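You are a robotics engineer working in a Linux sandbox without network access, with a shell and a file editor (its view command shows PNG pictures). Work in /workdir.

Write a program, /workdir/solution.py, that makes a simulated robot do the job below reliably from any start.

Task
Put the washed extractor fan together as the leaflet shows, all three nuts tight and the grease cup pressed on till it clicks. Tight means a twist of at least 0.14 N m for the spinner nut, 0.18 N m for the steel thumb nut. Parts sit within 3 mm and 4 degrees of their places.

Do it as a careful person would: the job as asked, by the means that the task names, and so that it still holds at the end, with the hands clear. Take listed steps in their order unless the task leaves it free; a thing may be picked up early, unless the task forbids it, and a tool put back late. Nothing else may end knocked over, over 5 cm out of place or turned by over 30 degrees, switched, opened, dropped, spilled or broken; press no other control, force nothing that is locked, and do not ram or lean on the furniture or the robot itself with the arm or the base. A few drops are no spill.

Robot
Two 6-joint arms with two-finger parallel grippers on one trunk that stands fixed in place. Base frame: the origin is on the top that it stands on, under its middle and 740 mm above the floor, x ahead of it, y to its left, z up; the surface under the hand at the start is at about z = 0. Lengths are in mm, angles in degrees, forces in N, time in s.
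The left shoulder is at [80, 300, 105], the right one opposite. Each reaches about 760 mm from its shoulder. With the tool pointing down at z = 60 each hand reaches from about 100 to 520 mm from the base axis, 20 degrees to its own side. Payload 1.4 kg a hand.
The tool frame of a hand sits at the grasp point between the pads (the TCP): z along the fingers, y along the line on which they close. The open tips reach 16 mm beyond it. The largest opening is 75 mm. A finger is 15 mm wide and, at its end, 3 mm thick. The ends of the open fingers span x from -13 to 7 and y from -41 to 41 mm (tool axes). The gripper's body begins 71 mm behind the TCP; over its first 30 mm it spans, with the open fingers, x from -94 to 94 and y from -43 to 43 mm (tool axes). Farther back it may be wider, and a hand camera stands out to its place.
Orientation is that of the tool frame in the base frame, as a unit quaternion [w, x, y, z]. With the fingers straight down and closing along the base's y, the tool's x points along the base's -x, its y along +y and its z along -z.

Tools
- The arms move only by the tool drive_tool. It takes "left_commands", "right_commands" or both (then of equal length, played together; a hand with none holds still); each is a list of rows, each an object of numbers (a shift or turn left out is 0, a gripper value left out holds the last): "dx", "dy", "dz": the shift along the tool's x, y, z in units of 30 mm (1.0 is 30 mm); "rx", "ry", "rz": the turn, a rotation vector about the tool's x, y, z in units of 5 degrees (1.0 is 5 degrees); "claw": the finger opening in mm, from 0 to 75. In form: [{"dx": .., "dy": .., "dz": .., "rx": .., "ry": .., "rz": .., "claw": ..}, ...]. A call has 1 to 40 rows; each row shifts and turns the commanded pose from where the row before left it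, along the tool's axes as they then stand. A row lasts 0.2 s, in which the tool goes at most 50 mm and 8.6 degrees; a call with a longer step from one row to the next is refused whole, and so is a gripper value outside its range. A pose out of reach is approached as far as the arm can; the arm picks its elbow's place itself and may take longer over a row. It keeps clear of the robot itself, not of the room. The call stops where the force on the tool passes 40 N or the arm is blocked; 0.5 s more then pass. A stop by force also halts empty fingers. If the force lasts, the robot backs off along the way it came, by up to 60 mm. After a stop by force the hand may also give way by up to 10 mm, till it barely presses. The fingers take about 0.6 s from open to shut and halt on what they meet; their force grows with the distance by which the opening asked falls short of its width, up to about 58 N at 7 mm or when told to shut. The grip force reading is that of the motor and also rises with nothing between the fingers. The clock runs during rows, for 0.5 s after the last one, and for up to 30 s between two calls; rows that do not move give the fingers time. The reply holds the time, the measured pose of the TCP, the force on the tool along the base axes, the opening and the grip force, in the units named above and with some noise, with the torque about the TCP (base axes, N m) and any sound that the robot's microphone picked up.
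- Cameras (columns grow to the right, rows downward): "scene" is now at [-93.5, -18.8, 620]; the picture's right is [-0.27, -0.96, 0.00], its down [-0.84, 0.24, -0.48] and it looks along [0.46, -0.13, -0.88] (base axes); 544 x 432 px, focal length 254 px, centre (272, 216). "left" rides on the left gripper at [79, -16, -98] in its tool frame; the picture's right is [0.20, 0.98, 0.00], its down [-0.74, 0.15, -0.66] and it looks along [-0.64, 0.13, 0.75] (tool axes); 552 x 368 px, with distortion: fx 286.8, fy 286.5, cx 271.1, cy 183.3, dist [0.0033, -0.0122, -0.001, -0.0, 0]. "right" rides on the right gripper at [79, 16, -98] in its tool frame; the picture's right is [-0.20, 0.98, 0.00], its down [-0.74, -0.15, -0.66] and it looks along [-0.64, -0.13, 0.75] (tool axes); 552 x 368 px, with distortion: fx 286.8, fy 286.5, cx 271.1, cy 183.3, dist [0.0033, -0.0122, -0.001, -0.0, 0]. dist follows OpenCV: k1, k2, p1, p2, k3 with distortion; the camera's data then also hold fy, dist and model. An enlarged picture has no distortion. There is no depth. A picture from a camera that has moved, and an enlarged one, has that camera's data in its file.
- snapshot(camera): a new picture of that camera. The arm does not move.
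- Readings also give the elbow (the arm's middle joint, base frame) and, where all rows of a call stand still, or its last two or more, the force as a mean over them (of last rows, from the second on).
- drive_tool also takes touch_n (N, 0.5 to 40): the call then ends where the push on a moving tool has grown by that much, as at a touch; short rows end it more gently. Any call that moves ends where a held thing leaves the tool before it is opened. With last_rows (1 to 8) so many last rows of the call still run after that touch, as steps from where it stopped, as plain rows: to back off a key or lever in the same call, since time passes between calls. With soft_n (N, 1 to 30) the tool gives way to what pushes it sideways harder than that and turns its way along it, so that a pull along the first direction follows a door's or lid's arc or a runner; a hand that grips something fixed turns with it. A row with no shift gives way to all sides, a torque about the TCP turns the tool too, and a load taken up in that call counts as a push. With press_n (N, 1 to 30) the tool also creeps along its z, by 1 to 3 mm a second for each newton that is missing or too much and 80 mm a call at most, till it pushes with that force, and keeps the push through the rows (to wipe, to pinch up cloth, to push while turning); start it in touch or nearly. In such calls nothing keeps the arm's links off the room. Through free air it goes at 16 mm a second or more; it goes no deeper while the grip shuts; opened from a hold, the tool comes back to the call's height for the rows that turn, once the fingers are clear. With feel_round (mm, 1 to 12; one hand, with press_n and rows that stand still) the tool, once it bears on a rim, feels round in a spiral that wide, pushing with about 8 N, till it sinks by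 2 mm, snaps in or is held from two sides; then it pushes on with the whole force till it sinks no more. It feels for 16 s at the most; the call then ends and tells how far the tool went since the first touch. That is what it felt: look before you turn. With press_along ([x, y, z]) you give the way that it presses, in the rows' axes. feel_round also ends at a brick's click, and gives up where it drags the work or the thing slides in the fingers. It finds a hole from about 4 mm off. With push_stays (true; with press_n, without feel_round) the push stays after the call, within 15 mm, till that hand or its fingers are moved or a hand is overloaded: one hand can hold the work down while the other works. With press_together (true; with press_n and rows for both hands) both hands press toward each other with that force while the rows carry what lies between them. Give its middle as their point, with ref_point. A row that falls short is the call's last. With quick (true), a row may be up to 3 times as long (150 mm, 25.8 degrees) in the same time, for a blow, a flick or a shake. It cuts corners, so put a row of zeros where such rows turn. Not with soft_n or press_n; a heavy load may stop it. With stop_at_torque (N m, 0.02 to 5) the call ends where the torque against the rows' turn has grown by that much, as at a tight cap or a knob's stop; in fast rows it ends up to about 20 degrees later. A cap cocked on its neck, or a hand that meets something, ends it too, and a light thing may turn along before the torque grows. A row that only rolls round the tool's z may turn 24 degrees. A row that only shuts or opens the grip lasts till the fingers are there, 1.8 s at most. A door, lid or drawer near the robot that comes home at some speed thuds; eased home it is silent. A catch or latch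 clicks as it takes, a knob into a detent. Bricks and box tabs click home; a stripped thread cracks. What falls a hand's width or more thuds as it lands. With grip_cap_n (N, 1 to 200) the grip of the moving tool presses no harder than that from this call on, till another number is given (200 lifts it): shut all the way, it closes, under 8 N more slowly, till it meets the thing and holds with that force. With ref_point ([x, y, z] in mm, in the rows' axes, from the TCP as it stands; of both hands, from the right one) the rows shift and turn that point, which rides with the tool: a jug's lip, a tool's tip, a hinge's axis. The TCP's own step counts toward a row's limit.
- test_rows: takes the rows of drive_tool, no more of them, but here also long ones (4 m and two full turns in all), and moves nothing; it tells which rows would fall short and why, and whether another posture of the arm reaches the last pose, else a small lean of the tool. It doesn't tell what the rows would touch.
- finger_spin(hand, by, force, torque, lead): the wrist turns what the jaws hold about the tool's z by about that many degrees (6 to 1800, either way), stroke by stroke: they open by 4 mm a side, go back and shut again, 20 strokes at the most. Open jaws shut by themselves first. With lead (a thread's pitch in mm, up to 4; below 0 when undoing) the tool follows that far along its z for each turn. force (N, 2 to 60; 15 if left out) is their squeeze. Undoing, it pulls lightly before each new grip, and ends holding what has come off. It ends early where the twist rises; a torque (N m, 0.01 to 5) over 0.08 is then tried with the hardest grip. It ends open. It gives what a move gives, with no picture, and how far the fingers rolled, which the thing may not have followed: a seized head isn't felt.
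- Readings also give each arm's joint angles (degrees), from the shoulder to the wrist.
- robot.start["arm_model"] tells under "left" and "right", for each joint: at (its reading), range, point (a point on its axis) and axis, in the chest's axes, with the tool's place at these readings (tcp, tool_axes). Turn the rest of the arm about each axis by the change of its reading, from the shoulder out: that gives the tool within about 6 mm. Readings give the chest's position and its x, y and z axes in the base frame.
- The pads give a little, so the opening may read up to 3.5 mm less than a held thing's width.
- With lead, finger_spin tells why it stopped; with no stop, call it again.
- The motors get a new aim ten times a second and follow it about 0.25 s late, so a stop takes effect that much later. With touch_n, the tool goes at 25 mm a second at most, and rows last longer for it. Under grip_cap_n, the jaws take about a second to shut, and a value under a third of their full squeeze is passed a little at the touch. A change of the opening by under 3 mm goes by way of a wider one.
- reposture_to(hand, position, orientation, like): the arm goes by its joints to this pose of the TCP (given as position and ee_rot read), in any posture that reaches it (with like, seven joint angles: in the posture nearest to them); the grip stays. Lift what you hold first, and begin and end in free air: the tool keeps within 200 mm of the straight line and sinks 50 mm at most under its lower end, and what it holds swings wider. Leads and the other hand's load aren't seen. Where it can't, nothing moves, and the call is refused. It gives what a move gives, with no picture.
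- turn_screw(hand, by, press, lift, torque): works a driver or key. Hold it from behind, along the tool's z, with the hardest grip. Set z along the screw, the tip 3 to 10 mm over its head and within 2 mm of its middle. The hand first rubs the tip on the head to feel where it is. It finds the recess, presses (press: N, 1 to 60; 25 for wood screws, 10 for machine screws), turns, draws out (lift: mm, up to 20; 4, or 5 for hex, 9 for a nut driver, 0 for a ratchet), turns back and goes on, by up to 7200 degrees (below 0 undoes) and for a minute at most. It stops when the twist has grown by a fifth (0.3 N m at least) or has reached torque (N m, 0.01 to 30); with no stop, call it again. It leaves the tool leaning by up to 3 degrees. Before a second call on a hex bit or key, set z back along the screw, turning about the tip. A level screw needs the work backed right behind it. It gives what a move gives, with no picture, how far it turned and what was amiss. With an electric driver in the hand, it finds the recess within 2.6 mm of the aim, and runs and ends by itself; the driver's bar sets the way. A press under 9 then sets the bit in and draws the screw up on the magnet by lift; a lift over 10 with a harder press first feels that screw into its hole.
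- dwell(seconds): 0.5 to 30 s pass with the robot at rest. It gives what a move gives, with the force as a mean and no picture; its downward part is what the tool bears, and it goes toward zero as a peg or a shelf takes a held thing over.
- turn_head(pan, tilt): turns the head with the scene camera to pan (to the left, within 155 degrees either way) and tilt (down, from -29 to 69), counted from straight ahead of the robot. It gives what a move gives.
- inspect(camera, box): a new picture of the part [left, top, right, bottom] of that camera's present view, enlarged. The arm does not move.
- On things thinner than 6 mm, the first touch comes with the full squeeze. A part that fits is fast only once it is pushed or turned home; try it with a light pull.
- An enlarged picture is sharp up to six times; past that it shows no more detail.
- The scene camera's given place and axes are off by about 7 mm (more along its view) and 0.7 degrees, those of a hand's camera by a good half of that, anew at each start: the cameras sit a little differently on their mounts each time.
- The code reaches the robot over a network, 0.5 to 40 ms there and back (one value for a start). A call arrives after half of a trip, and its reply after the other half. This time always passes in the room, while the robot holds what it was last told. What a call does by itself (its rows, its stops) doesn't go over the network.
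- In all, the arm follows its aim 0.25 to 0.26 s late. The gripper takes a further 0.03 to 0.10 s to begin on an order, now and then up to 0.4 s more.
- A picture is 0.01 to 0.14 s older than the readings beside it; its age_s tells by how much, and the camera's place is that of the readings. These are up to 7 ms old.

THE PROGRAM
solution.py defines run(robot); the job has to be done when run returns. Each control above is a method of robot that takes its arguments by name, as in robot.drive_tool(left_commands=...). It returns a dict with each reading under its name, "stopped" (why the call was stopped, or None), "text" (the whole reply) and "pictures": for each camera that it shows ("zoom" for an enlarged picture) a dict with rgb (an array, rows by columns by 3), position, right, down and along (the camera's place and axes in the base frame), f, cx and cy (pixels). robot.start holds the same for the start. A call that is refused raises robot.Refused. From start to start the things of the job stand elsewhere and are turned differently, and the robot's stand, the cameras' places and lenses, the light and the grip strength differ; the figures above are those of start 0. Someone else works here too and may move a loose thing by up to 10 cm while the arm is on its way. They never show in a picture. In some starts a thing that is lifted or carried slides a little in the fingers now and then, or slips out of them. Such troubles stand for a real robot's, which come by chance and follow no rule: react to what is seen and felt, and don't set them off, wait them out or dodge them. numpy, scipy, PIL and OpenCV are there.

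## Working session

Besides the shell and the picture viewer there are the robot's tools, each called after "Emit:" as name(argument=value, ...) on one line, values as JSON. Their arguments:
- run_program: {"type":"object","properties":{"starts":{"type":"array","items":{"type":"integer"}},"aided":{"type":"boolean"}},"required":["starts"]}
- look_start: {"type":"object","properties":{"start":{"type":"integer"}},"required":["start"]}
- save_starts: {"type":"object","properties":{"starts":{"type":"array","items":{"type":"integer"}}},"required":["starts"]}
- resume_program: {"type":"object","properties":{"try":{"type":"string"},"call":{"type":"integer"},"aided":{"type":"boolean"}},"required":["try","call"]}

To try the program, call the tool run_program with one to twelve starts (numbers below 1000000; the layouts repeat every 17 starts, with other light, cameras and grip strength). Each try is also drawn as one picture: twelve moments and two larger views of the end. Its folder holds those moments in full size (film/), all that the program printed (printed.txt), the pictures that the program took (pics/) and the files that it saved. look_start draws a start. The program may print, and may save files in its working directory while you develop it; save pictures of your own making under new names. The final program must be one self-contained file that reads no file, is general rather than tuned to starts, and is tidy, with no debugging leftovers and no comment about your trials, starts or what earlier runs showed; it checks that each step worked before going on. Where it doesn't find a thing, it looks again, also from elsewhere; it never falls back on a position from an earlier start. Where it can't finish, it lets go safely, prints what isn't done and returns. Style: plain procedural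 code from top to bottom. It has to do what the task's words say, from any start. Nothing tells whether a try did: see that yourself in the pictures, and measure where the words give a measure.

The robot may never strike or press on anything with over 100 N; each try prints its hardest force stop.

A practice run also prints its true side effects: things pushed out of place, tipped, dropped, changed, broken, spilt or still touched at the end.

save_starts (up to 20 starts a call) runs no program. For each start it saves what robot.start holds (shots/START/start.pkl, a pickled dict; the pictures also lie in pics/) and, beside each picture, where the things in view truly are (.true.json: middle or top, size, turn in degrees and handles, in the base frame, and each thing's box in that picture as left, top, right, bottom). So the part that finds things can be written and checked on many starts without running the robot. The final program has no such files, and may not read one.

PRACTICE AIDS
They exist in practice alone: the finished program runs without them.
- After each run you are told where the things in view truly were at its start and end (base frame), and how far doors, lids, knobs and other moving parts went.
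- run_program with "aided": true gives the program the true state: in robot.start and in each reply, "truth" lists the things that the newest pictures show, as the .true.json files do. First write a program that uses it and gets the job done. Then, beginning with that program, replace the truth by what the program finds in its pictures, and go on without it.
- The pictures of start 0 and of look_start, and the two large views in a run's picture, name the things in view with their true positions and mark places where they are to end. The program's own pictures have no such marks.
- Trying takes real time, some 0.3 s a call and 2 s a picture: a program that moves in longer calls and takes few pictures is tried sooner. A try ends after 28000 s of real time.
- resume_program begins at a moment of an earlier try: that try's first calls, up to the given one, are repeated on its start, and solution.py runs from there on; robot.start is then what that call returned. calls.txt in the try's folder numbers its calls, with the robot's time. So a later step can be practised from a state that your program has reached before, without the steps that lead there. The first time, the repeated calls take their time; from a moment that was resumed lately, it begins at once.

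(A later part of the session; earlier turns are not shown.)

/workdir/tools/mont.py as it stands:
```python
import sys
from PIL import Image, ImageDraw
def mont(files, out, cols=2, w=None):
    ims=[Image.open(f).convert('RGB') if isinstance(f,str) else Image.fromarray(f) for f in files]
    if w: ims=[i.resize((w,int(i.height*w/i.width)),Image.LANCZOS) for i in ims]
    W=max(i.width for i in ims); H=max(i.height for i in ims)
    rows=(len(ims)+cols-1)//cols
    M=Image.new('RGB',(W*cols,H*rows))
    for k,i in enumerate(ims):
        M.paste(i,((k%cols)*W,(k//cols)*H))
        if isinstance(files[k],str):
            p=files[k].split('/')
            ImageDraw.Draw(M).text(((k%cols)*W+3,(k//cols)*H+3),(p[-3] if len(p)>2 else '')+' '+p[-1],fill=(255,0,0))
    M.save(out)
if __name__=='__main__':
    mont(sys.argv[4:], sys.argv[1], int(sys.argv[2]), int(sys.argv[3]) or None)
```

Emit:
run_program(starts=[85,86,87,89,91,93,95,96,97,98,99,101], aided=true)

```text
start 85: the program ran to its end; ended at 1419 s after 1194 calls; force stops 0; side effects: none; picture: runs/030_start85/film.png
truly, at the start (base frame, mm): fan motor plate middle [253.0, -139.0, 68.0], turned 16.0 degrees; shaft spacer middle [96.0, -488.0, 5.0], turned 136.0 degrees; fan wheel middle [180.0, 127.0, 24.0], turned 88.0 degrees; fan cowl middle [434.0, 204.0, 53.0], turned -112.0 degrees; wire guard middle [348.0, -438.0, 18.0], turned -90.0 degrees; spinner nut middle [176.0, -495.0, 18.0], turned 157.0 degrees; steel thumb nut middle [10.0, -494.0, 8.0], turned 10.0 degrees; steel thumb nut middle [230.0, -523.0, 16.0], turned 17.0 degrees; grease cup middle [250.0, 250.0, 24.0], turned -53.0 degrees; fan leaflet middle [573.0, -193.0, 133.0], turned -88.0 degrees; blue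 prep board middle [288.0, -138.0, 4.0], turned -90.0 degrees
truly, at the end (base frame, mm): fan motor plate middle [253.0, -139.0, 68.0], turned 16.0 degrees; fan wheel middle [257.0, -136.0, 70.0], turned 47.0 degrees; fan cowl middle [254.0, -139.0, 65.0], turned -146.0 degrees; wire guard middle [253.0, -138.0, 120.0], turned 15.0 degrees; spinner nut middle [253.0, -139.0, 97.0], turned 172.0 degrees; steel thumb nut middle [157.0, -165.0, 123.0], turned 73.0 degrees; steel thumb nut middle [348.0, -112.0, 123.0], turned 41.0 degrees; grease cup middle [253.0, -138.0, 131.0], turned -118.0 degrees
Mishap: injected drop.
Fitted: spacer.
Mishap: the wheel is not where it was.
Mishap: injected drop.
Fitted: wheel.
Mishap: injected drop.
Fitted: spinner.
Mishap: injected drop.
Fitted: cowl.
Mishap: injected drop.
Fitted: guard.
Mishap: injected drop.
Fitted: thumb 1.
Mishap: injected drop.
Fitted: thumb 2.
Mishap: injected drop.
Fitted: cup.
The fan is put together.

start 86: the program ran to its end; ended at 1536 s after 1273 calls; force stops 0; side effects: none; picture: runs/030_start86/film.png
truly, at the start (base frame, mm): fan motor plate middle [236.0, 86.0, 68.0], turned 125.0 degrees; shaft spacer middle [489.0, -44.0, 13.0], turned 13.0 degrees; fan wheel middle [295.0, 505.0, 24.0], turned 171.0 degrees; fan cowl middle [478.0, 481.0, 53.0], turned 1.0 degrees; wire guard middle [389.0, -281.0, 18.0], turned -2.0 degrees; spinner nut middle [430.0, 7.0, 18.0], turned 13.0 degrees; steel thumb nut middle [120.0, -179.0, 8.0], turned 39.0 degrees; steel thumb nut middle [248.0, -319.0, 16.0], turned -80.0 degrees; grease cup middle [427.0, 274.0, 24.0], turned 91.0 degrees; blue prep board middle [338.0, 112.0, 4.0], turned -90.0 degrees; fan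 leaflet middle [627.0, 129.0, 133.0], turned -92.0 degrees
truly, at the end (base frame, mm): fan motor plate middle [236.0, 86.0, 68.0], turned 125.0 degrees; fan wheel middle [239.0, 90.0, 70.0], turned 70.0 degrees; fan cowl middle [238.0, 86.0, 65.0], turned -92.0 degrees; wire guard middle [237.0, 87.0, 120.0], turned 125.0 degrees; steel thumb nut middle [179.0, 167.0, 123.0], turned 142.0 degrees; steel thumb nut middle [293.0, 5.0, 123.0], turned -58.0 degrees; grease cup middle [237.0, 87.0, 131.0], turned 115.0 degrees
Mishap: injected drop.
Fitted: spacer.
Mishap: injected drop.
Fitted: wheel.
Mishap: injected drop.
Mishap: the spinner lies otherwise than it seemed.
Mishap: the spinner is not where it was.
Fitted: spinner.
Mishap: injected drop.
Fitted: cowl.
Mishap: injected drop.
Fitted: guard.
Mishap: injected drop.
Fitted: thumb 1.
Mishap: injected drop.
Fitted: thumb 2.
Mishap: injected drop.
Fitted: cup.
The fan is put together.

start 87: the program ran to its end; ended at 1389 s after 1177 calls; force stops 0; side effects: none; picture: runs/030_start87/film.png
truly, at the start (base frame, mm): fan motor plate middle [404.0, 163.0, 68.0], turned -85.0 degrees; shaft spacer middle [122.0, 81.0, 5.0], turned 44.0 degrees; fan wheel middle [184.0, 443.0, 24.0], turned -108.0 degrees; fan cowl middle [429.0, 615.0, 53.0], turned 16.0 degrees; wire guard middle [441.0, -166.0, 18.0], turned -122.0 degrees; spinner nut middle [198.0, 138.0, 18.0], turned 155.0 degrees; steel thumb nut middle [211.0, -217.0, 16.0], turned 11.0 degrees; steel thumb nut middle [209.0, -63.0, 16.0], turned 135.0 degrees; grease cup middle [442.0, 366.0, 24.0], turned 165.0 degrees; blue prep board middle [338.0, 212.0, 4.0], turned -90.0 degrees; orange t-shirt middle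 [284.0, -642.0, 10.0], its own corners (two of the hem, then the upper outer ends) [[492.0, -809.0, 2.0], [489.0, -501.0, 14.0], [261.0, -527.0, 12.0], [259.0, -774.0, 4.0]], the middle of its top edge [83.0, -627.0, 13.0], 63% lying open
truly, at the end (base frame, mm): fan motor plate middle [404.0, 163.0, 68.0], turned -85.0 degrees; fan wheel middle [400.0, 165.0, 70.0], turned 161.0 degrees; fan cowl middle [405.0, 164.0, 65.0], turned -46.0 degrees; wire guard middle [403.0, 163.0, 120.0], turned -85.0 degrees; spinner nut middle [404.0, 163.0, 97.0], turned -171.0 degrees; steel thumb nut middle [396.0, 262.0, 123.0], turned 39.0 degrees; steel thumb nut middle [412.0, 65.0, 123.0], turned 162.0 degrees; grease cup middle [403.0, 163.0, 131.0], turned 150.0 degrees
Mishap: injected drop.
Fitted: spacer.
Mishap: injected drop.
Fitted: wheel.
Mishap: injected drop.
Fitted: spinner.
Mishap: injected drop.
Fitted: cowl.
Mishap: stopped in row 28 (right hand): the held thing left the tool; the commanded pose is now the measured one.
Mishap: injected drop.
Fitted: guard.
Mishap: injected drop.
Fitted: thumb 1.
Mishap: injected drop.
Fitted: thumb 2.
Mishap: injected drop.
Fitted: cup.
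The fan is put together.

start 89: the program ran to its end; ended at 946 s after 871 calls; force stops 0; side effects: hf guard is still touched; picture: runs/030_start89/film.png
truly, at the start (base frame, mm): fan motor plate middle [348.0, 58.0, 68.0], turned -90.0 degrees; shaft spacer middle [141.0, 12.0, 5.0], turned -167.0 degrees; fan wheel middle [226.0, 293.0, 24.0], turned 69.0 degrees; fan cowl middle [474.0, 492.0, 50.0], turned 143.0 degrees; wire guard middle [489.0, -267.0, 18.0], turned 172.0 degrees; spinner nut middle [158.0, -200.0, 10.0], turned 18.0 degrees; steel thumb nut middle [193.0, -33.0, 16.0], turned 163.0 degrees; steel thumb nut middle [219.0, -103.0, 16.0], turned -13.0 degrees; grease cup middle [457.0, 232.0, 24.0], turned -95.0 degrees; blue prep board middle [348.0, 58.0, 4.0], turned -90.0 degrees; fan leaflet middle [627.0, 59.0, 133.0], turned -90.0 degrees
truly, at the end (base frame, mm): fan motor plate middle [348.0, 58.0, 68.0], turned -90.0 degrees; fan wheel middle [353.0, 56.0, 70.0], turned -10.0 degrees; fan cowl middle [350.0, 57.0, 65.0], turned 70.0 degrees; wire guard middle [348.0, 58.0, 120.0], turned -90.0 degrees; steel thumb nut middle [271.0, -67.0, 20.0], turned 160.0 degrees; steel thumb nut middle [219.0, -103.0, 16.0], turned -13.0 degrees; grease cup middle [457.0, 232.0, 24.0], turned -95.0 degrees; fan leaflet middle [636.0, 60.0, 133.0], turned -89.0 degrees; blue prep board middle [348.0, 58.0, 4.0], turned -90.0 degrees
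Mishap: injected drop.
Fitted: spacer.
Mishap: injected drop.
Fitted: wheel.
Mishap: injected drop.
Fitted: spinner.
Mishap: injected drop.
Fitted: cowl.
Mishap: injected drop.
Fitted: guard.
Mishap: injected drop.
Mishap: the thumb 1 lies otherwise than it seemed.
Mishap: no hand can take the thumb 1.
Mishap: no hand can take the thumb 1.
Mishap: the thumb 1 lies otherwise than it seemed.
CRASH

start 91: the program ran to its end; ended at 973 s after 909 calls; force stops 0; side effects: none; picture: runs/030_start91/film.png
truly, at the start (base frame, mm): fan motor plate middle [338.0, -188.0, 68.0], turned -90.0 degrees; shaft spacer middle [483.0, -275.0, 13.0], turned 25.0 degrees; fan wheel middle [360.0, 30.0, 24.0], turned -21.0 degrees; fan cowl middle [466.0, 248.0, 50.0], turned -141.0 degrees; wire guard middle [389.0, -540.0, 18.0], turned 104.0 degrees; spinner nut middle [194.0, -334.0, 18.0], turned 174.0 degrees; steel thumb nut middle [291.0, -374.0, 16.0], turned -60.0 degrees; steel thumb nut middle [66.0, -473.0, 8.0], turned 12.0 degrees; grease cup middle [182.0, -125.0, 24.0], turned -53.0 degrees; blue prep board middle [338.0, -188.0, 4.0], turned -90.0 degrees; fan leaflet middle [628.0, -170.0, 133.0], turned -92.0 degrees
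truly, at the end (base frame, mm): fan motor plate middle [338.0, -188.0, 68.0], turned -90.0 degrees; fan wheel middle [340.0, -192.0, 70.0], turned -52.0 degrees; fan cowl middle [339.0, -189.0, 65.0], turned 128.0 degrees; wire guard middle [339.0, -187.0, 120.0], turned 90.0 degrees; steel thumb nut middle [351.0, -325.0, 16.0], turned 90.0 degrees; steel thumb nut middle [66.0, -473.0, 8.0], turned 12.0 degrees; grease cup middle [182.0, -125.0, 24.0], turned -53.0 degrees; blue prep board middle [338.0, -188.0, 4.0], turned -90.0 degrees; fan leaflet middle [628.0, -170.0, 133.0], turned -92.0 degrees
Mishap: injected drop.
Fitted: spacer.
Mishap: injected drop.
Fitted: wheel.
Mishap: injected drop.
Fitted: spinner.
Mishap: injected drop.
Fitted: cowl.
Mishap: injected drop.
Mishap: the fingers missed the guard.
Fitted: guard.
Mishap: injected drop.
Mishap: the thumb 1 lies otherwise than it seemed.
Mishap: the thumb 1 lies otherwise than it seemed.
Mishap: the thumb 1 lies otherwise than it seemed.
Mishap: the thumb 1 lies otherwise than it seemed.
CRASH

start 93: the program ran to its end; ended at 1248 s after 1087 calls; force stops 0; side effects: none; picture: runs/030_start93/film.png
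truly, at the start (base frame, mm): fan motor plate middle [246.0, 70.0, 68.0], turned 167.0 degrees; shaft spacer middle [363.0, -86.0, 13.0], turned 17.0 degrees; fan wheel middle [227.0, 358.0, 24.0], turned 143.0 degrees; fan cowl middle [466.0, 465.0, 53.0], turned 23.0 degrees; wire guard middle [349.0, -258.0, 18.0], turned 83.0 degrees; spinner nut middle [437.0, 15.0, 18.0], turned 133.0 degrees; steel thumb nut middle [170.0, -120.0, 16.0], turned -169.0 degrees; steel thumb nut middle [174.0, -188.0, 16.0], turned 110.0 degrees; grease cup middle [386.0, 292.0, 24.0], turned 46.0 degrees; blue prep board middle [325.0, 93.0, 4.0], turned -91.0 degrees; fan leaflet middle [631.0, 42.0, 133.0], turned -89.0 degrees
truly, at the end (base frame, mm): fan motor plate middle [242.0, 68.0, 68.0], turned 169.0 degrees; fan wheel middle [247.0, 68.0, 70.0], turned 21.0 degrees; fan cowl middle [243.0, 67.0, 65.0], turned -56.0 degrees; wire guard middle [242.0, 67.0, 120.0], turned 169.0 degrees; spinner nut middle [242.0, 68.0, 97.0], turned 139.0 degrees; steel thumb nut middle [327.0, 20.0, 28.0], turned -62.0 degrees; steel thumb nut middle [145.0, 86.0, 123.0], turned -14.0 degrees; grease cup middle [387.0, 293.0, 24.0], turned 45.0 degrees; blue prep board middle [324.0, 93.0, 4.0], turned -91.0 degrees; fan leaflet middle [631.0, 42.0, 133.0], turned -89.0 degrees
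Mishap: injected drop.
Fitted: spacer.
Mishap: injected drop.
Fitted: wheel.
Mishap: injected drop.
Mishap: the spinner is not where it was.
Fitted: spinner.
Mishap: injected drop.
Fitted: cowl.
Mishap: injected drop.
Fitted: guard.
Mishap: injected drop.
Mishap: the thumb 1 does not sit right.
Fitted: thumb 1.
Mishap: injected drop.
Mishap: the thumb 2 lies otherwise than it seemed.
Mishap: the thumb 2 lies otherwise than it seemed.
Mishap: the thumb 2 lies otherwise than it seemed.
Mishap: the thumb 2 lies otherwise than it seemed.
CRASH

start 95: the program ran to its end; ended at 1506 s after 1262 calls; force stops 0; side effects: none; picture: runs/030_start95/film.png
truly, at the start (base frame, mm): fan motor plate middle [375.0, 206.0, 68.0], turned 179.0 degrees; shaft spacer middle [237.0, -160.0, 13.0], turned 132.0 degrees; fan wheel middle [218.0, 417.0, 24.0], turned 23.0 degrees; fan cowl middle [486.0, 587.0, 53.0], turned 78.0 degrees; wire guard middle [449.0, -159.0, 18.0], turned -4.0 degrees; spinner nut middle [34.0, -85.0, 10.0], turned -91.0 degrees; steel thumb nut middle [294.0, 49.0, 16.0], turned 112.0 degrees; steel thumb nut middle [220.0, 116.0, 16.0], turned -127.0 degrees; grease cup middle [470.0, 415.0, 24.0], turned -163.0 degrees; blue prep board middle [345.0, 215.0, 4.0], turned -89.0 degrees; fan leaflet middle [624.0, 212.0, 133.0], turned -90.0 degrees; orange t-shirt middle [284.0, -642.0, 10.0], its own corners (two of the hem, then the upper outer ends) [[492.0, -809.0, 2.0], [489.0, -501.0, 14.0], [261.0, -527.0, 12.0], [259.0, -774.0, 4.0]], the middle of its top edge [83.0, -627.0, 13.0], 63% lying open
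truly, at the end (base frame, mm): fan motor plate middle [375.0, 206.0, 68.0], turned 179.0 degrees; fan wheel middle [377.0, 202.0, 70.0], turned -51.0 degrees; fan cowl middle [376.0, 206.0, 65.0], turned 7.0 degrees; wire guard middle [375.0, 206.0, 120.0], turned -1.0 degrees; spinner nut middle [375.0, 206.0, 97.0], turned -70.0 degrees; steel thumb nut middle [276.0, 208.0, 123.0], turned 26.0 degrees; steel thumb nut middle [474.0, 204.0, 123.0], turned -127.0 degrees; grease cup middle [375.0, 206.0, 131.0], turned 177.0 degrees
Mishap: injected drop.
Fitted: spacer.
Mishap: injected drop.
Fitted: wheel.
Mishap: injected drop.
Fitted: spinner.
Mishap: injected drop.
Fitted: cowl.
Mishap: injected drop.
Fitted: guard.
Mishap: the thumb 1 has left the fingers.
While backing off: stopped in row 1 (left hand): the held thing left the tool; the commanded pose is now the measured one.
Mishap: injected drop.
Fitted: thumb 1.
Mishap: injected drop.
Fitted: thumb 2.
Mishap: injected drop.
Fitted: cup.
The fan is put together.

start 96: the program ran to its end; ended at 1504 s after 1291 calls; force stops 0; side effects: none; picture: runs/030_start96/film.png
truly, at the start (base frame, mm): fan motor plate middle [338.0, 62.0, 68.0], turned -90.0 degrees; shaft spacer middle [202.0, -190.0, 13.0], turned -54.0 degrees; fan wheel middle [228.0, 349.0, 24.0], turned -88.0 degrees; fan cowl middle [462.0, 497.0, 50.0], turned 28.0 degrees; wire guard middle [424.0, -337.0, 18.0], turned 168.0 degrees; spinner nut middle [171.0, -15.0, 16.0], turned -54.0 degrees; steel thumb nut middle [193.0, -135.0, 16.0], turned -15.0 degrees; steel thumb nut middle [235.0, -353.0, 16.0], turned -170.0 degrees; grease cup middle [440.0, 296.0, 24.0], turned 135.0 degrees; blue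 prep board middle [338.0, 62.0, 4.0], turned -90.0 degrees; fan leaflet middle [621.0, 101.0, 133.0], turned -91.0 degrees
truly, at the end (base frame, mm): fan motor plate middle [338.0, 62.0, 68.0], turned -90.0 degrees; fan wheel middle [334.0, 59.0, 70.0], turned -124.0 degrees; fan cowl middle [338.0, 61.0, 65.0], turned -28.0 degrees; wire guard middle [337.0, 61.0, 120.0], turned -90.0 degrees; spinner nut middle [338.0, 62.0, 97.0], turned 65.0 degrees; steel thumb nut middle [337.0, -37.0, 123.0], turned -95.0 degrees; steel thumb nut middle [338.0, 161.0, 123.0], turned -49.0 degrees; grease cup middle [337.0, 61.0, 131.0], turned 136.0 degrees
Mishap: injected drop.
Fitted: spacer.
Mishap: injected drop.
Mishap: the wheel is not where it was.
Fitted: wheel.
Mishap: injected drop.
Fitted: spinner.
Mishap: injected drop.
Fitted: cowl.
Mishap: injected drop.
Fitted: guard.
Mishap: injected drop.
Fitted: thumb 1.
Mishap: injected drop.
Fitted: thumb 2.
Mishap: injected drop.
Fitted: cup.
The fan is put together.

start 97: the program ran to its end; ended at 1499 s after 1262 calls; force stops 0; side effects: none; picture: runs/030_start97/film.png
truly, at the start (base frame, mm): fan motor plate middle [274.0, 200.0, 68.0], turned 20.0 degrees; shaft spacer middle [188.0, -96.0, 13.0], turned 2.0 degrees; fan wheel middle [174.0, 483.0, 24.0], turned -135.0 degrees; fan cowl middle [415.0, 525.0, 53.0], turned 97.0 degrees; wire guard middle [410.0, -196.0, 18.0], turned -7.0 degrees; spinner nut middle [179.0, -163.0, 18.0], turned -114.0 degrees; steel thumb nut middle [261.0, -224.0, 16.0], turned 102.0 degrees; steel thumb nut middle [288.0, -59.0, 16.0], turned -47.0 degrees; grease cup middle [408.0, 375.0, 24.0], turned 3.0 degrees; blue prep board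 middle [325.0, 201.0, 4.0], turned -89.0 degrees; fan leaflet middle [619.0, 168.0, 133.0], turned -91.0 degrees; orange t-shirt middle [284.0, -642.0, 10.0], its own corners (two of the hem, then the upper outer ends) [[492.0, -809.0, 2.0], [489.0, -501.0, 14.0], [261.0, -527.0, 12.0], [259.0, -774.0, 4.0]], the middle of its top edge [83.0, -627.0, 13.0], 63% lying open
truly, at the end (base frame, mm): fan motor plate middle [273.0, 200.0, 68.0], turned 20.0 degrees; fan wheel middle [272.0, 205.0, 70.0], turned 114.0 degrees; fan cowl middle [274.0, 201.0, 65.0], turned 45.0 degrees; wire guard middle [274.0, 199.0, 120.0], turned -160.0 degrees; spinner nut middle [273.0, 200.0, 97.0], turned -41.0 degrees; steel thumb nut middle [180.0, 167.0, 123.0], turned 109.0 degrees; steel thumb nut middle [366.0, 234.0, 123.0], turned -74.0 degrees; grease cup middle [274.0, 199.0, 131.0], turned 48.0 degrees
Mishap: injected drop.
Fitted: spacer.
Mishap: injected drop.
Mishap: the fingers missed the wheel.
Fitted: wheel.
Mishap: injected drop.
Fitted: spinner.
Mishap: injected drop.
Fitted: cowl.
Mishap: injected drop.
Fitted: guard.
Mishap: injected drop.
Fitted: thumb 1.
Mishap: injected drop.
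Fitted: thumb 2.
Mishap: injected drop.
Fitted: cup.
The fan is put together.

start 98: the program ran to its end; ended at 1104 s after 922 calls; force stops 0; side effects: none; picture: runs/030_start98/film.png
truly, at the start (base frame, mm): fan motor plate middle [344.0, -179.0, 68.0], turned -90.0 degrees; shaft spacer middle [175.0, -329.0, 10.0], turned 173.0 degrees; fan wheel middle [273.0, 39.0, 24.0], turned -90.0 degrees; fan cowl middle [440.0, 261.0, 51.0], turned -103.0 degrees; wire guard middle [402.0, -479.0, 18.0], turned -90.0 degrees; spinner nut middle [182.0, -602.0, 18.0], turned -73.0 degrees; steel thumb nut middle [126.0, -453.0, 8.0], turned -7.0 degrees; grease cup middle [194.0, -71.0, 24.0], turned -79.0 degrees; blue prep board middle [344.0, -179.0, 4.0], turned -90.0 degrees; fan leaflet middle [629.0, -132.0, 133.0], turned -90.0 degrees
truly, at the end (base frame, mm): fan motor plate middle [344.0, -179.0, 68.0], turned -90.0 degrees; fan wheel middle [341.0, -182.0, 70.0], turned -124.0 degrees; fan cowl middle [321.0, -40.0, 81.0], turned 162.0 degrees; wire guard middle [402.0, -479.0, 18.0], turned -90.0 degrees; spinner nut middle [344.0, -179.0, 97.0], turned 59.0 degrees; steel thumb nut middle [126.0, -453.0, 8.0], turned -7.0 degrees; steel thumb nut middle [259.0, -417.0, 16.0], turned -60.0 degrees; grease cup middle [194.0, -71.0, 24.0], turned -79.0 degrees; blue prep board middle [344.0, -179.0, 4.0], turned -90.0 degrees; fan leaflet middle [629.0, -132.0, 133.0], turned -90.0 degrees
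Mishap: injected drop.
Fitted: spacer.
Mishap: injected drop.
Fitted: wheel.
Mishap: injected drop.
Fitted: spinner.
Mishap: injected drop.
Mishap: the cowl is not found.
Mishap: the cowl is not found.
CRASH

start 99: the program ran to its end; ended at 1641 s after 1390 calls; force stops 0; side effects: none; picture: runs/030_start99/film.png
truly, at the start (base frame, mm): fan motor plate middle [300.0, -198.0, 68.0], turned 159.0 degrees; shaft spacer middle [120.0, -532.0, 5.0], turned -36.0 degrees; fan wheel middle [188.0, 68.0, 24.0], turned 63.0 degrees; fan cowl middle [488.0, 188.0, 52.0], turned -110.0 degrees; wire guard middle [400.0, -593.0, 18.0], turned -97.0 degrees; spinner nut middle [261.0, -518.0, 18.0], turned 4.0 degrees; steel thumb nut middle [494.0, -426.0, 16.0], turned 57.0 degrees; steel thumb nut middle [142.0, -451.0, 8.0], turned 17.0 degrees; grease cup middle [481.0, 38.0, 24.0], turned 92.0 degrees; blue prep board middle [338.0, -188.0, 4.0], turned -90.0 degrees
truly, at the end (base frame, mm): fan motor plate middle [300.0, -198.0, 68.0], turned 159.0 degrees; fan wheel middle [304.0, -200.0, 70.0], turned -21.0 degrees; fan cowl middle [301.0, -198.0, 65.0], turned 154.0 degrees; wire guard middle [301.0, -198.0, 120.0], turned -21.0 degrees; spinner nut middle [300.0, -198.0, 97.0], turned 11.0 degrees; steel thumb nut middle [207.0, -163.0, 123.0], turned 18.0 degrees; steel thumb nut middle [392.0, -233.0, 123.0], turned 40.0 degrees; grease cup middle [301.0, -198.0, 131.0], turned 41.0 degrees
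Mishap: injected drop.
Fitted: spacer.
Mishap: stopped in row 6 (right hand): the held thing left the tool; the commanded pose is now the measured one.
Mishap: injected drop.
Mishap: stopped in row 8 (right hand): the held thing left the tool; the commanded pose is now the measured one.
Fitted: wheel.
Mishap: injected drop.
Fitted: spinner.
Mishap: injected drop.
Fitted: cowl.
Mishap: injected drop.
Fitted: guard.
Mishap: the thumb 1 has left the fingers.
While backing off: stopped in row 1 (right hand): the held thing left the tool; the commanded pose is now the measured one.
Mishap: injected drop.
Fitted: thumb 1.
Mishap: injected drop.
Mishap: stopped in row 7 (right hand): the held thing left the tool; the commanded pose is now the measured one.
Mishap: the thumb 2 is not where it was.
Fitted: thumb 2.
Mishap: injected drop.
Fitted: cup.
The fan is put together.

start 101: the program ran to its end; ended at 806 s after 591 calls; force stops 0; side effects: none; picture: runs/030_start101/film.png
truly, at the start (base frame, mm): fan motor plate middle [359.0, 126.0, 68.0], turned -73.0 degrees; shaft spacer middle [182.0, 258.0, 13.0], turned -76.0 degrees; fan wheel middle [205.0, 440.0, 24.0], turned 143.0 degrees; fan cowl middle [450.0, 499.0, 53.0], turned 28.0 degrees; wire guard middle [396.0, -157.0, 18.0], turned -90.0 degrees; spinner nut middle [227.0, -158.0, 18.0], turned -166.0 degrees; steel thumb nut middle [177.0, 84.0, 16.0], turned -135.0 degrees; steel thumb nut middle [269.0, -267.0, 16.0], turned -118.0 degrees; grease cup middle [386.0, 309.0, 24.0], turned -88.0 degrees; blue prep board middle [335.0, 143.0, 4.0], turned -90.0 degrees; fan leaflet middle [622.0, 98.0, 133.0], turned -89.0 degrees
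truly, at the end (base frame, mm): fan motor plate middle [359.0, 126.0, 68.0], turned -73.0 degrees; shaft spacer middle [360.0, 125.0, 49.0], turned -148.0 degrees; fan wheel middle [351.0, 355.0, 38.0], turned 108.0 degrees; fan cowl middle [450.0, 499.0, 53.0], turned 28.0 degrees; wire guard middle [396.0, -157.0, 18.0], turned -90.0 degrees; spinner nut middle [227.0, -158.0, 18.0], turned -166.0 degrees; steel thumb nut middle [177.0, 84.0, 16.0], turned -135.0 degrees; steel thumb nut middle [269.0, -267.0, 16.0], turned -118.0 degrees; grease cup middle [389.0, 307.0, 24.0], turned -90.0 degrees; blue prep board middle [335.0, 143.0, 4.0], turned -90.0 degrees; fan leaflet middle [622.0, 98.0, 133.0], turned -89.0 degrees
Mishap: injected drop.
Fitted: spacer.
Mishap: injected drop.
Mishap: the wheel is not found.
Mishap: the wheel is not found.
CRASH
```

```bash
cd /workdir; for s in 89 91 93; do echo == $s; awk '/INJECT thumb/{n=NR} {a[NR]=$0} END{for(i=n;i<=NR;i++)print a[i]}' runs/030_start$s/log.txt | grep -v '  try\|SAVE\|resync\|settle\|^  \|^Trace\|^$\|^During' | cut -c1-190 | head -30; done
```

```text
== 89
[754 834s] INJECT thumb 1 8 10
[755 838s]    ! drive_tool None (heard: thud)
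[756 838s] TROUBLE RuntimeError('injected drop') fit:1873 > put_on:1688 > offer:1679 > hover:886 > travel:876 > follow:679 > drive:664
[775 848s] gone thumb 1 (0.43 1.00 -0.09 P[347.26 -37.89 122.35] z[-0.019, -0.001, 1.0] h-40.0)
[775 848s]   new thumb 1 [280. -74.  12.] (0.60 1.00 0.24 P[279.42 -75.13  18.1 ] z[0.528, -0.003, -0.85] h-180.0)
[775 848s]   new thumb 1 [262. -50.  12.] (0.54 1.00 0.25 P[261.97 -60.22  35.05] z[-0.225, -0.974, -0.008] h-13.1)
[775 848s]   new thumb 1 [204. -14.  12.] (0.66 1.00 0.37 P[188.12 -32.98  26.93] z[-0.91, 0.005, -0.414] h-142.8)
[775 848s] found thumb 1 None (((271.00 -67.00 20.00) 160.00 90) ((219.00 -103.00 16.00) -13.00 0))
[791 863s] found thumb 1 P[544.47 -54.65   4.94] z[0.696, 0.012, 0.717] h0.0 (((271.00 -67.00 20.00) 160.00 90) ((219.00 -103.00 16.00) -13.00 0))
[792 863s] locate thumb 1 (0.92 1.00 0.47 P[547.45 -56.47  26.11] z[-0.702, -0.007, -0.712] h-180.0) (((271.00 -67.00 20.00) 160.00 90) ((219.00 -103.00 16.00) -13.00 0))
[792 863s] plan thumb 1 None 0 None
[792 863s] move thumb 1 right P[-9.85  0.    9.26] z[0.985, 0.0, 0.174] h45.4 P[ 344.62 -185.51   19.51] z[-0.578, 0.689, 0.438] h-28.1
[797 879s] sight thumb 1 (0.77 1.00 0.32 P[553.69 -47.68  27.94] z[-0.617, -0.011, -0.787] h180.0) (((271.00 -67.00 20.00) 160.00 90) ((219.00 -103.00 16.00) -13.00 0))
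[799 883s] sight thumb 1 (0.76 1.00 0.34 P[592.66 -53.27  -0.19] z[0.38, 0.007, 0.925] h0.0) (((271.00 -67.00 20.00) 160.00 90) ((219.00 -103.00 16.00) -13.00 0))
[799 883s] TROUBLE RuntimeError('the thumb 1 lies otherwise than it seemed') fit:1870 > fetch:1855 > move_nearer:1609 > pick:1516
[817 896s] gone thumb 1 (0.50 1.00 0.10 P[580.47 -50.41   0.03] z[0.36, 0.003, 0.933] h0.0)
[817 896s]   new thumb 1 [280. -74.  12.] (0.53 1.00 0.19 P[277.25 -74.72  21.83] z[0.522, -0.016, -0.853] h180.0)
[817 896s]   new thumb 1 [262. -50.  12.] (0.48 1.00 0.23 P[261.88 -60.23  35.06] z[-0.215, -0.977, -0.007] h-12.5)
[817 896s]   new thumb 1 [204. -14.  12.] (0.64 1.00 0.37 P[188.75 -31.5   25.66] z[-0.91, 0.01, -0.413] h-142.8)
[817 896s] found thumb 1 None (((271.00 -67.00 20.00) 160.00 90) ((219.00 -103.00 16.00) -13.00 0))
[833 914s] found thumb 1 P[544.69 -43.97   4.75] z[0.693, 0.003, 0.721] h0.0 (((271.00 -67.00 20.00) 160.00 90) ((219.00 -103.00 16.00) -13.00 0))
[834 914s] locate thumb 1 (0.90 1.00 0.44 P[553.08 -43.48  20.54] z[-0.702, 0.005, -0.712] h180.0) (((271.00 -67.00 20.00) 160.00 90) ((219.00 -103.00 16.00) -13.00 0))
[834 914s] plan thumb 1 None 0 None
[834 914s] TROUBLE RuntimeError('no hand can take the thumb 1') fit:1870 > fetch:1862
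[848 914s] locate thumb 1 (0.90 1.00 0.46 P[558.87 -49.23  20.93] z[-0.694, -0.013, -0.72] h180.0) (((271.00 -67.00 20.00) 160.00 90) ((219.00 -103.00 16.00) -13.00 0))
[848 914s] plan thumb 1 None 0 None
[848 914s] TROUBLE RuntimeError('no hand can take the thumb 1') fit:1870 > fetch:1862
[862 914s] locate thumb 1 (0.92 1.00 0.45 P[548.13 -56.46  25.45] z[-0.702, -0.007, -0.712] h-146.2) (((271.00 -67.00 20.00) 160.00 90) ((219.00 -103.00 16.00) -13.00 0))
[862 914s] plan thumb 1 None 0 None
[862 914s] move thumb 1 right P[-9.4   0.    7.58] z[0.94, -0.0, 0.342] h-59.4 P[ 344.94 -185.89   20.07] z[-0.618, 0.736, 0.276] h-114.5
== 91
[802 858s] INJECT thumb 1 8 10
[803 862s]    ! drive_tool None (heard: thud)
[804 863s] TROUBLE RuntimeError('injected drop') fit:1873 > put_on:1688 > offer:1679 > hover:886 > travel:876 > follow:679 > drive:664
[823 872s] gone thumb 1 (0.33 1.00 -0.14 P[ 326.5  -281.25  123.36] z[0.014, -0.006, 1.0] h9.6)
[823 872s] found thumb 1 P[ 344.66 -322.65    8.23] z[-0.01, 0.002, 1.0] h0.0 (((351.00 -325.00 16.00) 90.00 180) ((66.00 -473.00 8.00) 12.00 0))
[824 872s] locate thumb 1 (0.81 1.00 0.58 P[ 344.3  -322.51    8.94] z[-0.016, 0.005, 1.0] h0.0) (((351.00 -325.00 16.00) 90.00 180) ((66.00 -473.00 8.00) 12.00 0))
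[824 872s] plan thumb 1 right 2.09 P[ 344.64 -331.35   28.8 ] z[0.014, 0.496, -0.868] h-89.5
[829 883s] sight thumb 1 (0.72 1.00 0.22 P[ 345.59 -329.69    7.73] z[-0.002, 0.017, 1.0] h-0.0) (((351.00 -325.00 16.00) 90.00 180) ((66.00 -473.00 8.00) 12.00 0))
[831 888s] sight thumb 1 (0.81 1.00 0.52 P[ 345.89 -329.28   27.3 ] z[-0.006, 0.008, -1.0] h-73.7) (((351.00 -325.00 16.00) 90.00 180) ((66.00 -473.00 8.00) 12.00 0))
[831 888s] TROUBLE RuntimeError('the thumb 1 lies otherwise than it seemed') fit:1870 > fetch:1858 > pick:1516
[850 899s] locate thumb 1 (0.83 1.00 0.54 P[ 344.39 -322.67    8.75] z[-0.012, 0.01, 1.0] h0.0) (((351.00 -325.00 16.00) 90.00 180) ((66.00 -473.00 8.00) 12.00 0))
[850 899s] plan thumb 1 right 1.26 P[ 344.67 -331.29   28.84] z[0.011, 0.492, -0.871] h-89.6
[850 899s] move thumb 1 right P[ 3.87  0.   22.24] z[-0.574, 0.0, -0.819] h-106.6 P[ 360. -360.    8.] z[0.0, -0.0, 1.0] h-70.0
[855 911s] sight thumb 1 (0.79 1.00 0.45 P[ 344.8 -329.8   27.8] z[-0.006, 0.003, -1.0] h-73.7) (((351.00 -325.00 16.00) 90.00 180) ((66.00 -473.00 8.00) 12.00 0))
[855 911s] TROUBLE RuntimeError('the thumb 1 lies otherwise than it seemed') fit:1870 > fetch:1855 > move_nearer:1609 > pick:1516
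[874 923s] locate thumb 1 (0.81 1.00 0.53 P[ 344.47 -322.71    8.68] z[-0.012, 0.009, 1.0] h0.0) (((351.00 -325.00 16.00) 90.00 180) ((66.00 -473.00 8.00) 12.00 0))
[874 923s] plan thumb 1 right 1.07 P[ 344.7  -331.31   28.83] z[0.011, 0.492, -0.871] h-89.6
[874 923s] move thumb 1 right P[ 3.87  0.   22.24] z[-0.574, 0.0, -0.819] h-124.5 P[ 360. -360.    8.] z[0.0, 0.0, 1.0] h-50.0
[879 935s] sight thumb 1 (0.69 1.00 0.19 P[ 344.09 -327.72    6.41] z[-0.002, -0.029, 1.0] h0.0) (((351.00 -325.00 16.00) 90.00 180) ((66.00 -473.00 8.00) 12.00 0))
[881 940s] sight thumb 1 (0.84 1.00 0.52 P[ 344.28 -327.06   26.44] z[-0.0, 0.014, -1.0] h-60.1) (((351.00 -325.00 16.00) 90.00 180) ((66.00 -473.00 8.00) 12.00 0))
[881 940s] TROUBLE RuntimeError('the thumb 1 lies otherwise than it seemed') fit:1870 > fetch:1855 > move_nearer:1609 > pick:1516
[900 952s] locate thumb 1 (0.78 1.00 0.52 P[ 344.33 -322.64    8.8 ] z[-0.012, 0.009, 1.0] h0.0) (((351.00 -325.00 16.00) 90.00 180) ((66.00 -473.00 8.00) 12.00 0))
[900 952s] plan thumb 1 right 0.91 P[ 344.66 -331.31   28.83] z[0.01, 0.492, -0.87] h-89.6
[900 952s] move thumb 1 right P[ 3.08  0.   22.19] z[-0.5, -0.0, -0.866] h-90.0 P[ 360. -360.    8.] z[0.0, -0.0, 1.0] h-100.0
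[905 968s] sight thumb 1 (0.74 1.00 0.25 P[ 345.42 -329.73    7.15] z[0.002, -0.005, 1.0] h0.0) (((351.00 -325.00 16.00) 90.00 180) ((66.00 -473.00 8.00) 12.00 0))
[907 972s] sight thumb 1 (0.82 1.00 0.55 P[ 345.81 -329.53   27.3 ] z[-0.007, 0.008, -1.0] h-73.7) (((351.00 -325.00 16.00) 90.00 180) ((66.00 -473.00 8.00) 12.00 0))
[907 972s] TROUBLE RuntimeError('the thumb 1 lies otherwise than it seemed') fit:1870 > fetch:1855 > move_nearer:1609 > pick:1516
[909 972s] CRASH Traceback (most recent call last):
RuntimeError: the thumb 1 lies otherwise than it seemed
KeyError: 'stuck'
== 93
[986 1115s] INJECT thumb 2 12 14
[987 1119s]    ! drive_tool None (heard: thud)
[988 1120s] TROUBLE RuntimeError('injected drop') fit:1873 > put_on:1688 > offer:1679 > hover:886 > travel:876 > follow:679 > drive:664
[1007 1130s] gone thumb 2 (0.24 1.00 -0.18 P[327.15  60.61 122.77] z[-0.004, -0.015, 1.0] h39.3)
[1007 1130s]   new thumb 2 [196. 114.  12.] (0.82 0.33 0.34 P[142.9   89.2  113.93] z[-0.003, -0.001, 1.0] h-0.0)
[1007 1130s]   new thumb 2 [150.  92.  12.] (0.73 0.72 0.21 P[145.74  91.48  20.67] z[-0.004, -0.011, 1.0] h-0.0)
[1007 1130s]   new thumb 2 [378. 116.  12.] (0.91 1.00 0.63 P[301.85  85.06 135.97] z[-0.769, -0.188, -0.612] h-141.4)
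[1007 1130s] found thumb 2 P[301.85  85.06 135.97] z[-0.769, -0.188, -0.612] h-141.4 (((145.00 86.00 123.00) -14.00 0))
[1008 1130s] locate thumb 2 (0.92 0.94 0.41 P[300.73  94.91 133.68] z[-0.728, -0.321, -0.606] h-119.8) (((145.00 86.00 123.00) -14.00 0))
[1008 1130s] plan thumb 2 None 0 None
[1008 1130s] move thumb 2 left P[10.  0. 11.] z[-1.0, -0.0, -0.0] h90.0 P[333.47 221.15  18.13] z[0.816, -0.144, 0.559] h136.9
[1013 1148s] sight thumb 2 (0.73 1.00 0.31 P[288.44  90.18 127.75] z[0.94, 0.336, -0.059] h-79.5) (((327.00 20.00 28.00) -62.00 180) ((145.00 86.00 123.00) -14.00 0))
[1013 1148s] TROUBLE RuntimeError('the thumb 2 lies otherwise than it seemed') fit:1870 > fetch:1855 > move_nearer:1609 > pick:1516
[1031 1164s] gone thumb 2 (0.48 0.98 0.03 P[280.27  88.31 127.76] z[0.934, 0.35, -0.07] h-80.3)
[1031 1164s]   new thumb 2 [196. 114.  12.] (0.82 0.33 0.33 P[142.98  89.24 113.79] z[-0.003, -0.001, 1.0] h-0.0)
[1031 1164s]   new thumb 2 [378. 116.  12.] (0.92 1.00 0.60 P[303.47  71.52 136.3 ] z[-0.79, -0.061, -0.61] h179.6)
[1031 1164s]   new thumb 2 [150.  92.  12.] (0.50 0.74 0.19 P[145.78  88.75  20.85] z[0.0, -0.004, 1.0] h0.0)
[1031 1164s] found thumb 2 P[303.47  71.52 136.3 ] z[-0.79, -0.061, -0.61] h179.6 (((327.00 20.00 28.00) -62.00 180) ((145.00 86.00 123.00) -14.00 0))
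[1032 1164s] locate thumb 2 (0.88 0.91 0.38 P[294.12  90.79 134.59] z[-0.737, -0.308, -0.601] h-140.1) (((327.00 20.00 28.00) -62.00 180) ((145.00 86.00 123.00) -14.00 0))
[1032 1164s] plan thumb 2 None 0 None
[1032 1164s] move thumb 2 left P[10.  0. 11.] z[-1.0, 0.0, 0.0] h-114.0 P[333.47 221.15  18.78] z[0.816, -0.144, 0.559] h170.0
[1037 1183s] sight thumb 2 (0.66 1.00 0.30 P[307.79  96.85 130.4 ] z[-0.941, -0.339, -0.004] h-70.8) (((327.00 20.00 28.00) -62.00 180) ((145.00 86.00 123.00) -14.00 0))
[1037 1183s] TROUBLE RuntimeError('the thumb 2 lies otherwise than it seemed') fit:1870 > fetch:1855 > move_nearer:1609 > pick:1516
[1055 1197s] gone thumb 2 (0.55 1.00 0.12 P[297.97  90.66 130.67] z[-0.939, -0.344, -0.017] h-72.6)
[1055 1197s]   new thumb 2 [196. 114.  12.] (0.90 0.19 0.33 P[142.78  89.57 113.98] z[0.001, -0.001, 1.0] h0.0)
[1055 1197s]   new thumb 2 [378. 116.  12.] (0.90 1.00 0.60 P[299.7   84.62 138.7 ] z[-0.767, -0.186, -0.614] h-141.6)
[1055 1197s]   new thumb 2 [150.  92.  12.] (0.67 0.73 0.22 P[141.75  91.4   32.27] z[-0.018, -0.266, 0.964] h0.5)
[1055 1197s] found thumb 2 P[299.7   84.62 138.7 ] z[-0.767, -0.186, -0.614] h-141.6 (((145.00 86.00 123.00) -14.00 0))
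[1056 1197s] locate thumb 2 (0.95 1.00 0.42 P[281.83  87.08 124.93] z[0.723, 0.323, 0.611] h-14.7) (((145.00 86.00 123.00) -14.00 0))
[1056 1197s] plan thumb 2 None 0 None
```

```bash
cd /workdir; ls runs/030_start89/dbg | tail -14; ls runs/030_start91/dbg | tail -8; ls runs/030_start93/dbg | tail -6;  ls runs/030_start98/dbg | tail -3; ls runs/030_start101/dbg | tail -3; python3 tools/mont.py /tmp/m.png 1 1100 runs/030_start89/dbg/08[06]*_trouble.jpg runs/030_start89/dbg/087*_trouble.jpg $(ls runs/030_start98/dbg/*trouble.jpg | tail -1) $(ls runs/030_start101/dbg/*trouble.jpg | tail -1)
```

```text
0754_73_holdthumb1.jpg
0758_trouble.jpg
0792_74_locatethumb1.jpg
0797_75_sightthumb1.jpg
0799_76_sightthumb1.jpg
0801_trouble.jpg
0834_77_locatethumb1.jpg
0835_trouble.jpg
0848_78_locatethumb1.jpg
0849_trouble.jpg
0862_79_locatethumb1.jpg
0867_80_sightthumb1.jpg
0869_81_sightthumb1.jpg
0871_trouble.jpg
0874_84_locatethumb1.jpg
0879_85_sightthumb1.jpg
0881_86_sightthumb1.jpg
0883_trouble.jpg
0900_87_locatethumb1.jpg
0905_88_sightthumb1.jpg
0907_89_sightthumb1.jpg
0909_trouble.jpg
1056_99_locatethumb2.jpg
1061_100_sightthumb2.jpg
1063_trouble.jpg
1080_101_locatethumb2.jpg
1085_102_sightthumb2.jpg
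1087_trouble.jpg
0599_trouble.jpg
0761_trouble.jpg
0922_trouble.jpg
0264_trouble.jpg
0428_trouble.jpg
0591_trouble.jpg
```

View /tmp/m.png

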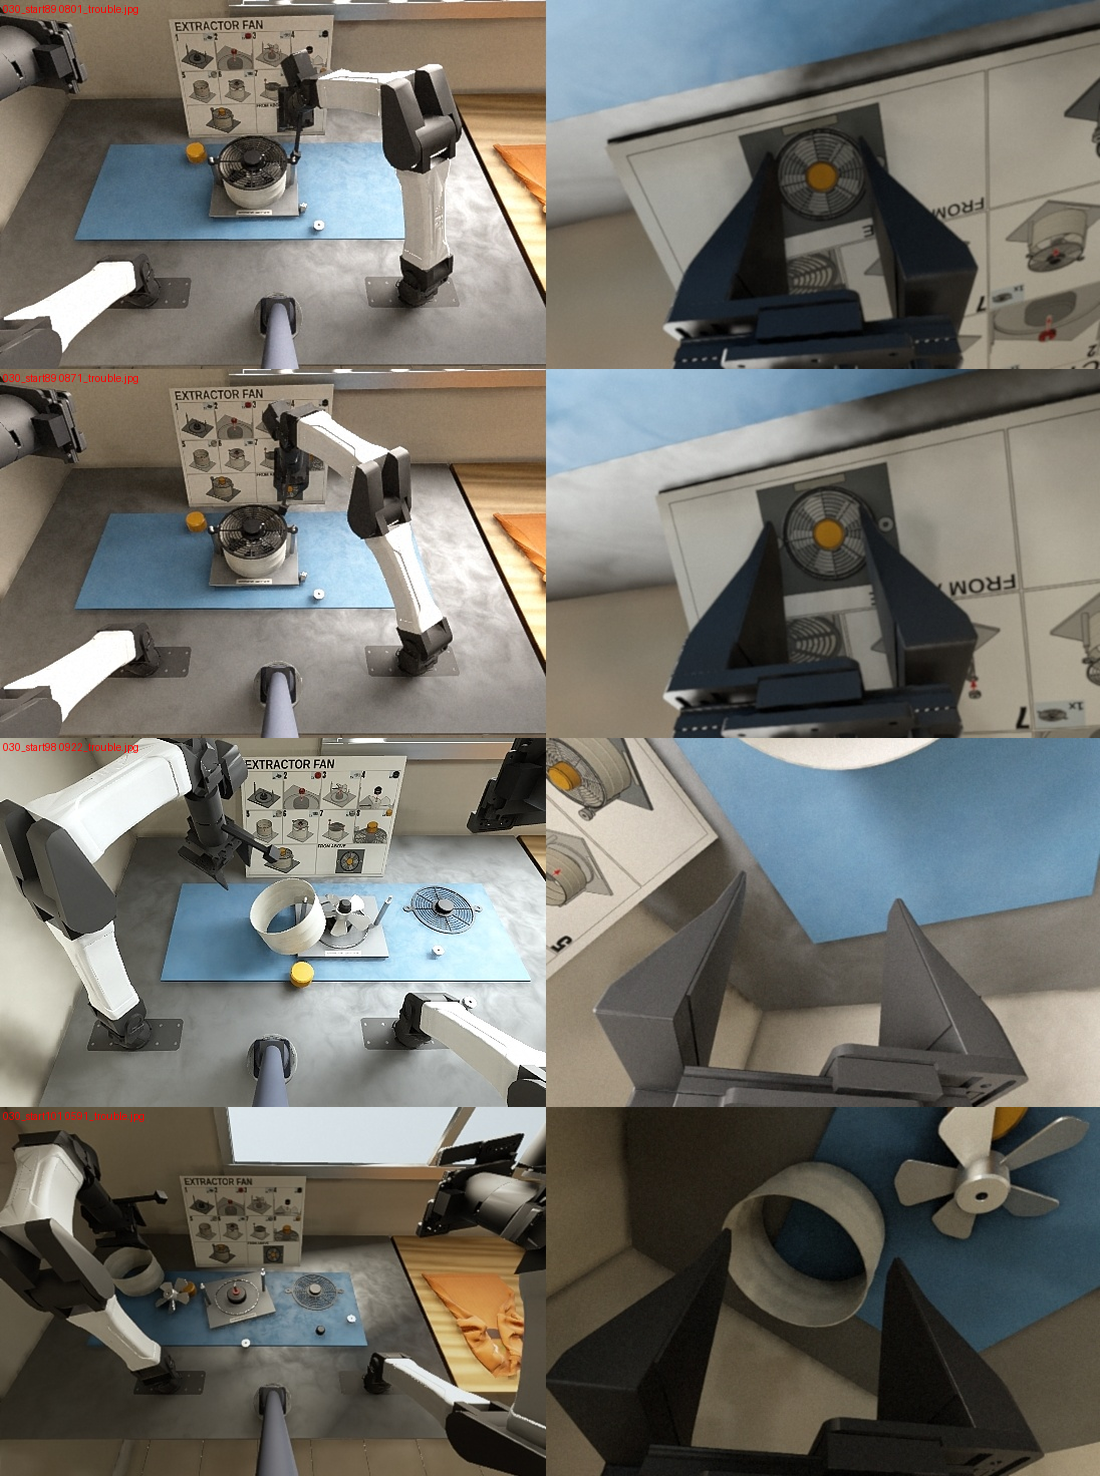

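```bash
cd /workdir/dev; for s in 98 101; do grep -m 8 '  new \|found .* None' ../runs/030_start$s/log.txt | cut -c1-190; done; (python3 d5.py 0/2 '030*' > /tmp/a.txt &  python3 d5.py 1/2 '030*' > /tmp/b.txt; wait); sort /tmp/a.txt /tmp/b.txt | grep -v ', 0\] off .* tilt [01] [0-9/]*$' | cut -c1-170
```

```text
[20 15s] found cup None (((194.00 -71.00 24.00) -79.00 0))
[36 36s] found cup None (((194.00 -71.00 24.00) -79.00 0))
[616 684s] found cowl None (((319.00 -70.00 80.00) 170.00 22))
[632 698s] found cowl None (((319.00 -70.00 80.00) 170.00 22))
[637 706s] found cowl None (((319.00 -70.00 80.00) 170.00 22))
[641 710s] found cowl None (((319.00 -70.00 80.00) 170.00 22))
[645 714s] found cowl None (((333.00 -35.00 81.00) 157.00 23))
[649 719s] found cowl None (((321.00 -40.00 81.00) 162.00 23))
[281 246s]   new wheel [406. 382.  20.] (0.46 1.00 0.12 P[372.03 360.78   7.99] z[-0.055, 0.072, 0.996] h45.5)
[281 246s]   new wheel [330. 380.  20.] (0.46 1.00 0.12 P[371.57 360.36   8.51] z[-0.058, 0.071, 0.996] h45.6)
[281 246s]   new wheel [146. 414.  20.] (0.08 0.87 -0.06 P[181.64 379.85   8.37] z[0.008, -0.013, 1.0] h7.5)
[281 246s] found wheel None (((351.00 355.00 38.00) 108.00 20))
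[281 246s]   new cup [402. 308.  20.] (0.49 1.00 0.41 P[398.83 307.01   8.04] z[-0.009, -0.011, 1.0] h-0.0)
[281 246s] found cup None (((389.00 307.00 24.00) -90.00 0))
[297 272s] found wheel None (((351.00 355.00 38.00) 108.00 20))
[302 282s] found wheel None (((351.00 355.00 38.00) 108.00 20))
start101 wheel 14s true [351, 355, 38, 108, 20] None N44/89/13 N40/89/13 N9/78/-4
start85 cowl 1s true [392, -30, 59, -151, 5] off [ 6 -4  5] tilt 4 90/98/52
start85 guard 2s true [354, -319, 24, -54, 3] off [12 -6  1] tilt 3 95/84/110
start85 thumb 2 3s true [78, -496, 8, 25, 0] off [13 -8  0] tilt 0 100/62/51 100/62/51 36/100/15
start85 wheel 1s true [262, -24, 34, 76, 13] off [  7 -10   2] tilt 13 93/100/66
start86 cowl 1s true [520, 499, 50, 2, 4] off [-7  6  7] tilt 3 92/100/61
start86 spacer 2s true [355, -3, 13, 31, 0] off [1 9 0] tilt 0 85/57/42 N85/57/57
start86 spinner 6s true [378, -15, 18, 31, 180] off [4 9 0] tilt 0 74/100/49 74/100/49 74/100/48 64/100/15 N74/100/64 N93/50/34 N93/50/34
start86 thumb 1 1s true [178, 12, 31, 113, 29] off [1 8 0] tilt 35 90/100/63
start89 cowl 17s true [480, 330, 68, 112, 12] off [ 7 -9  5] tilt 11 N88/99/66 N56/100/25 N57/100/26
start89 spinner 2s true [178, -168, 15, 18, 23] off [ 7 -6  0] tilt 22 82/100/68
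start89 thumb 1 7s true [271, -67, 20, 160, 90] None N60/100/24 N53/100/24 N65/100/37
start91 spacer 2s true [360, -196, 49, 26, 0] None N85/26/32
start91 thumb 1 1s true [351, -325, 16, 90, 180] off [-6  2  0] tilt 0 83/100/65
start93 guard 2s true [376, -131, 25, 114, 4] off [ 2  4 -2] tilt 3 95/100/135
start93 thumb 2 5s true [145, 86, 123, -14, 0] None N63/100/30 N60/100/29 N62/100/32
start95 guard 51s true [261, -37, 26, 32, 5] off [ 3 12 -2] tilt 3 76/98/62 N75/98/76 N59/100/21 N61/100/23
start96 cowl 1s true [483, 460, 51, 23, 4] off [-2 -4  5] tilt 4 91/100/59
start96 cup 5s true [387, 98, 131, 127, 0] off [ 1 -1  1] tilt 0 N94/100/104
start96 guard 1s true [447, -117, 24, -138, 4] off [ 0 -1  3] tilt 4 91/97/129
start96 spinner 7s true [269, 16, 35, -59, 26] off [1 0 2] tilt 26 58/100/20 58/100/20 N88/100/92 N50/100/20 N60/100/19
start97 cup 9s true [420, 280, 24, 9, 0] None N35/86/15 N13/100/-12 N13/100/-12
start97 guard 39s true [362, 78, 67, -122, 38] off [-7 -4  1] tilt 41 N44/11/16 N68/100/49 N23/38/6
start97 wheel 2s true [316, 292, 37, 149, 3] off [ 1 -6  1] tilt 3 90/99/54
start98 cowl 30s true [319, -70, 80, 170, 22] off [1 3 5] tilt 22 N85/97/69 N58/100/23 N67/100/19
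start98 spinner 2s true [311, -506, 21, -52, 12] off [ 7  2 -2] tilt 170 88/97/57 86/100/56 55/100/19
start99 thumb 2 6s true [365, -343, 19, 23, 46] None 68/100/17 64/100/26 N40/100/8 N75/41/24 N58/48/26
start99 wheel 10s true [300, -110, 40, 45, 17] off [ -1 -14  -1] tilt 16 N94/100/79 N20/100/3 N13/37/4
start99 wheel 3s true [292, -105, 39, 46, 13] off [ -2 -14  -1] tilt 12 N94/100/80
```

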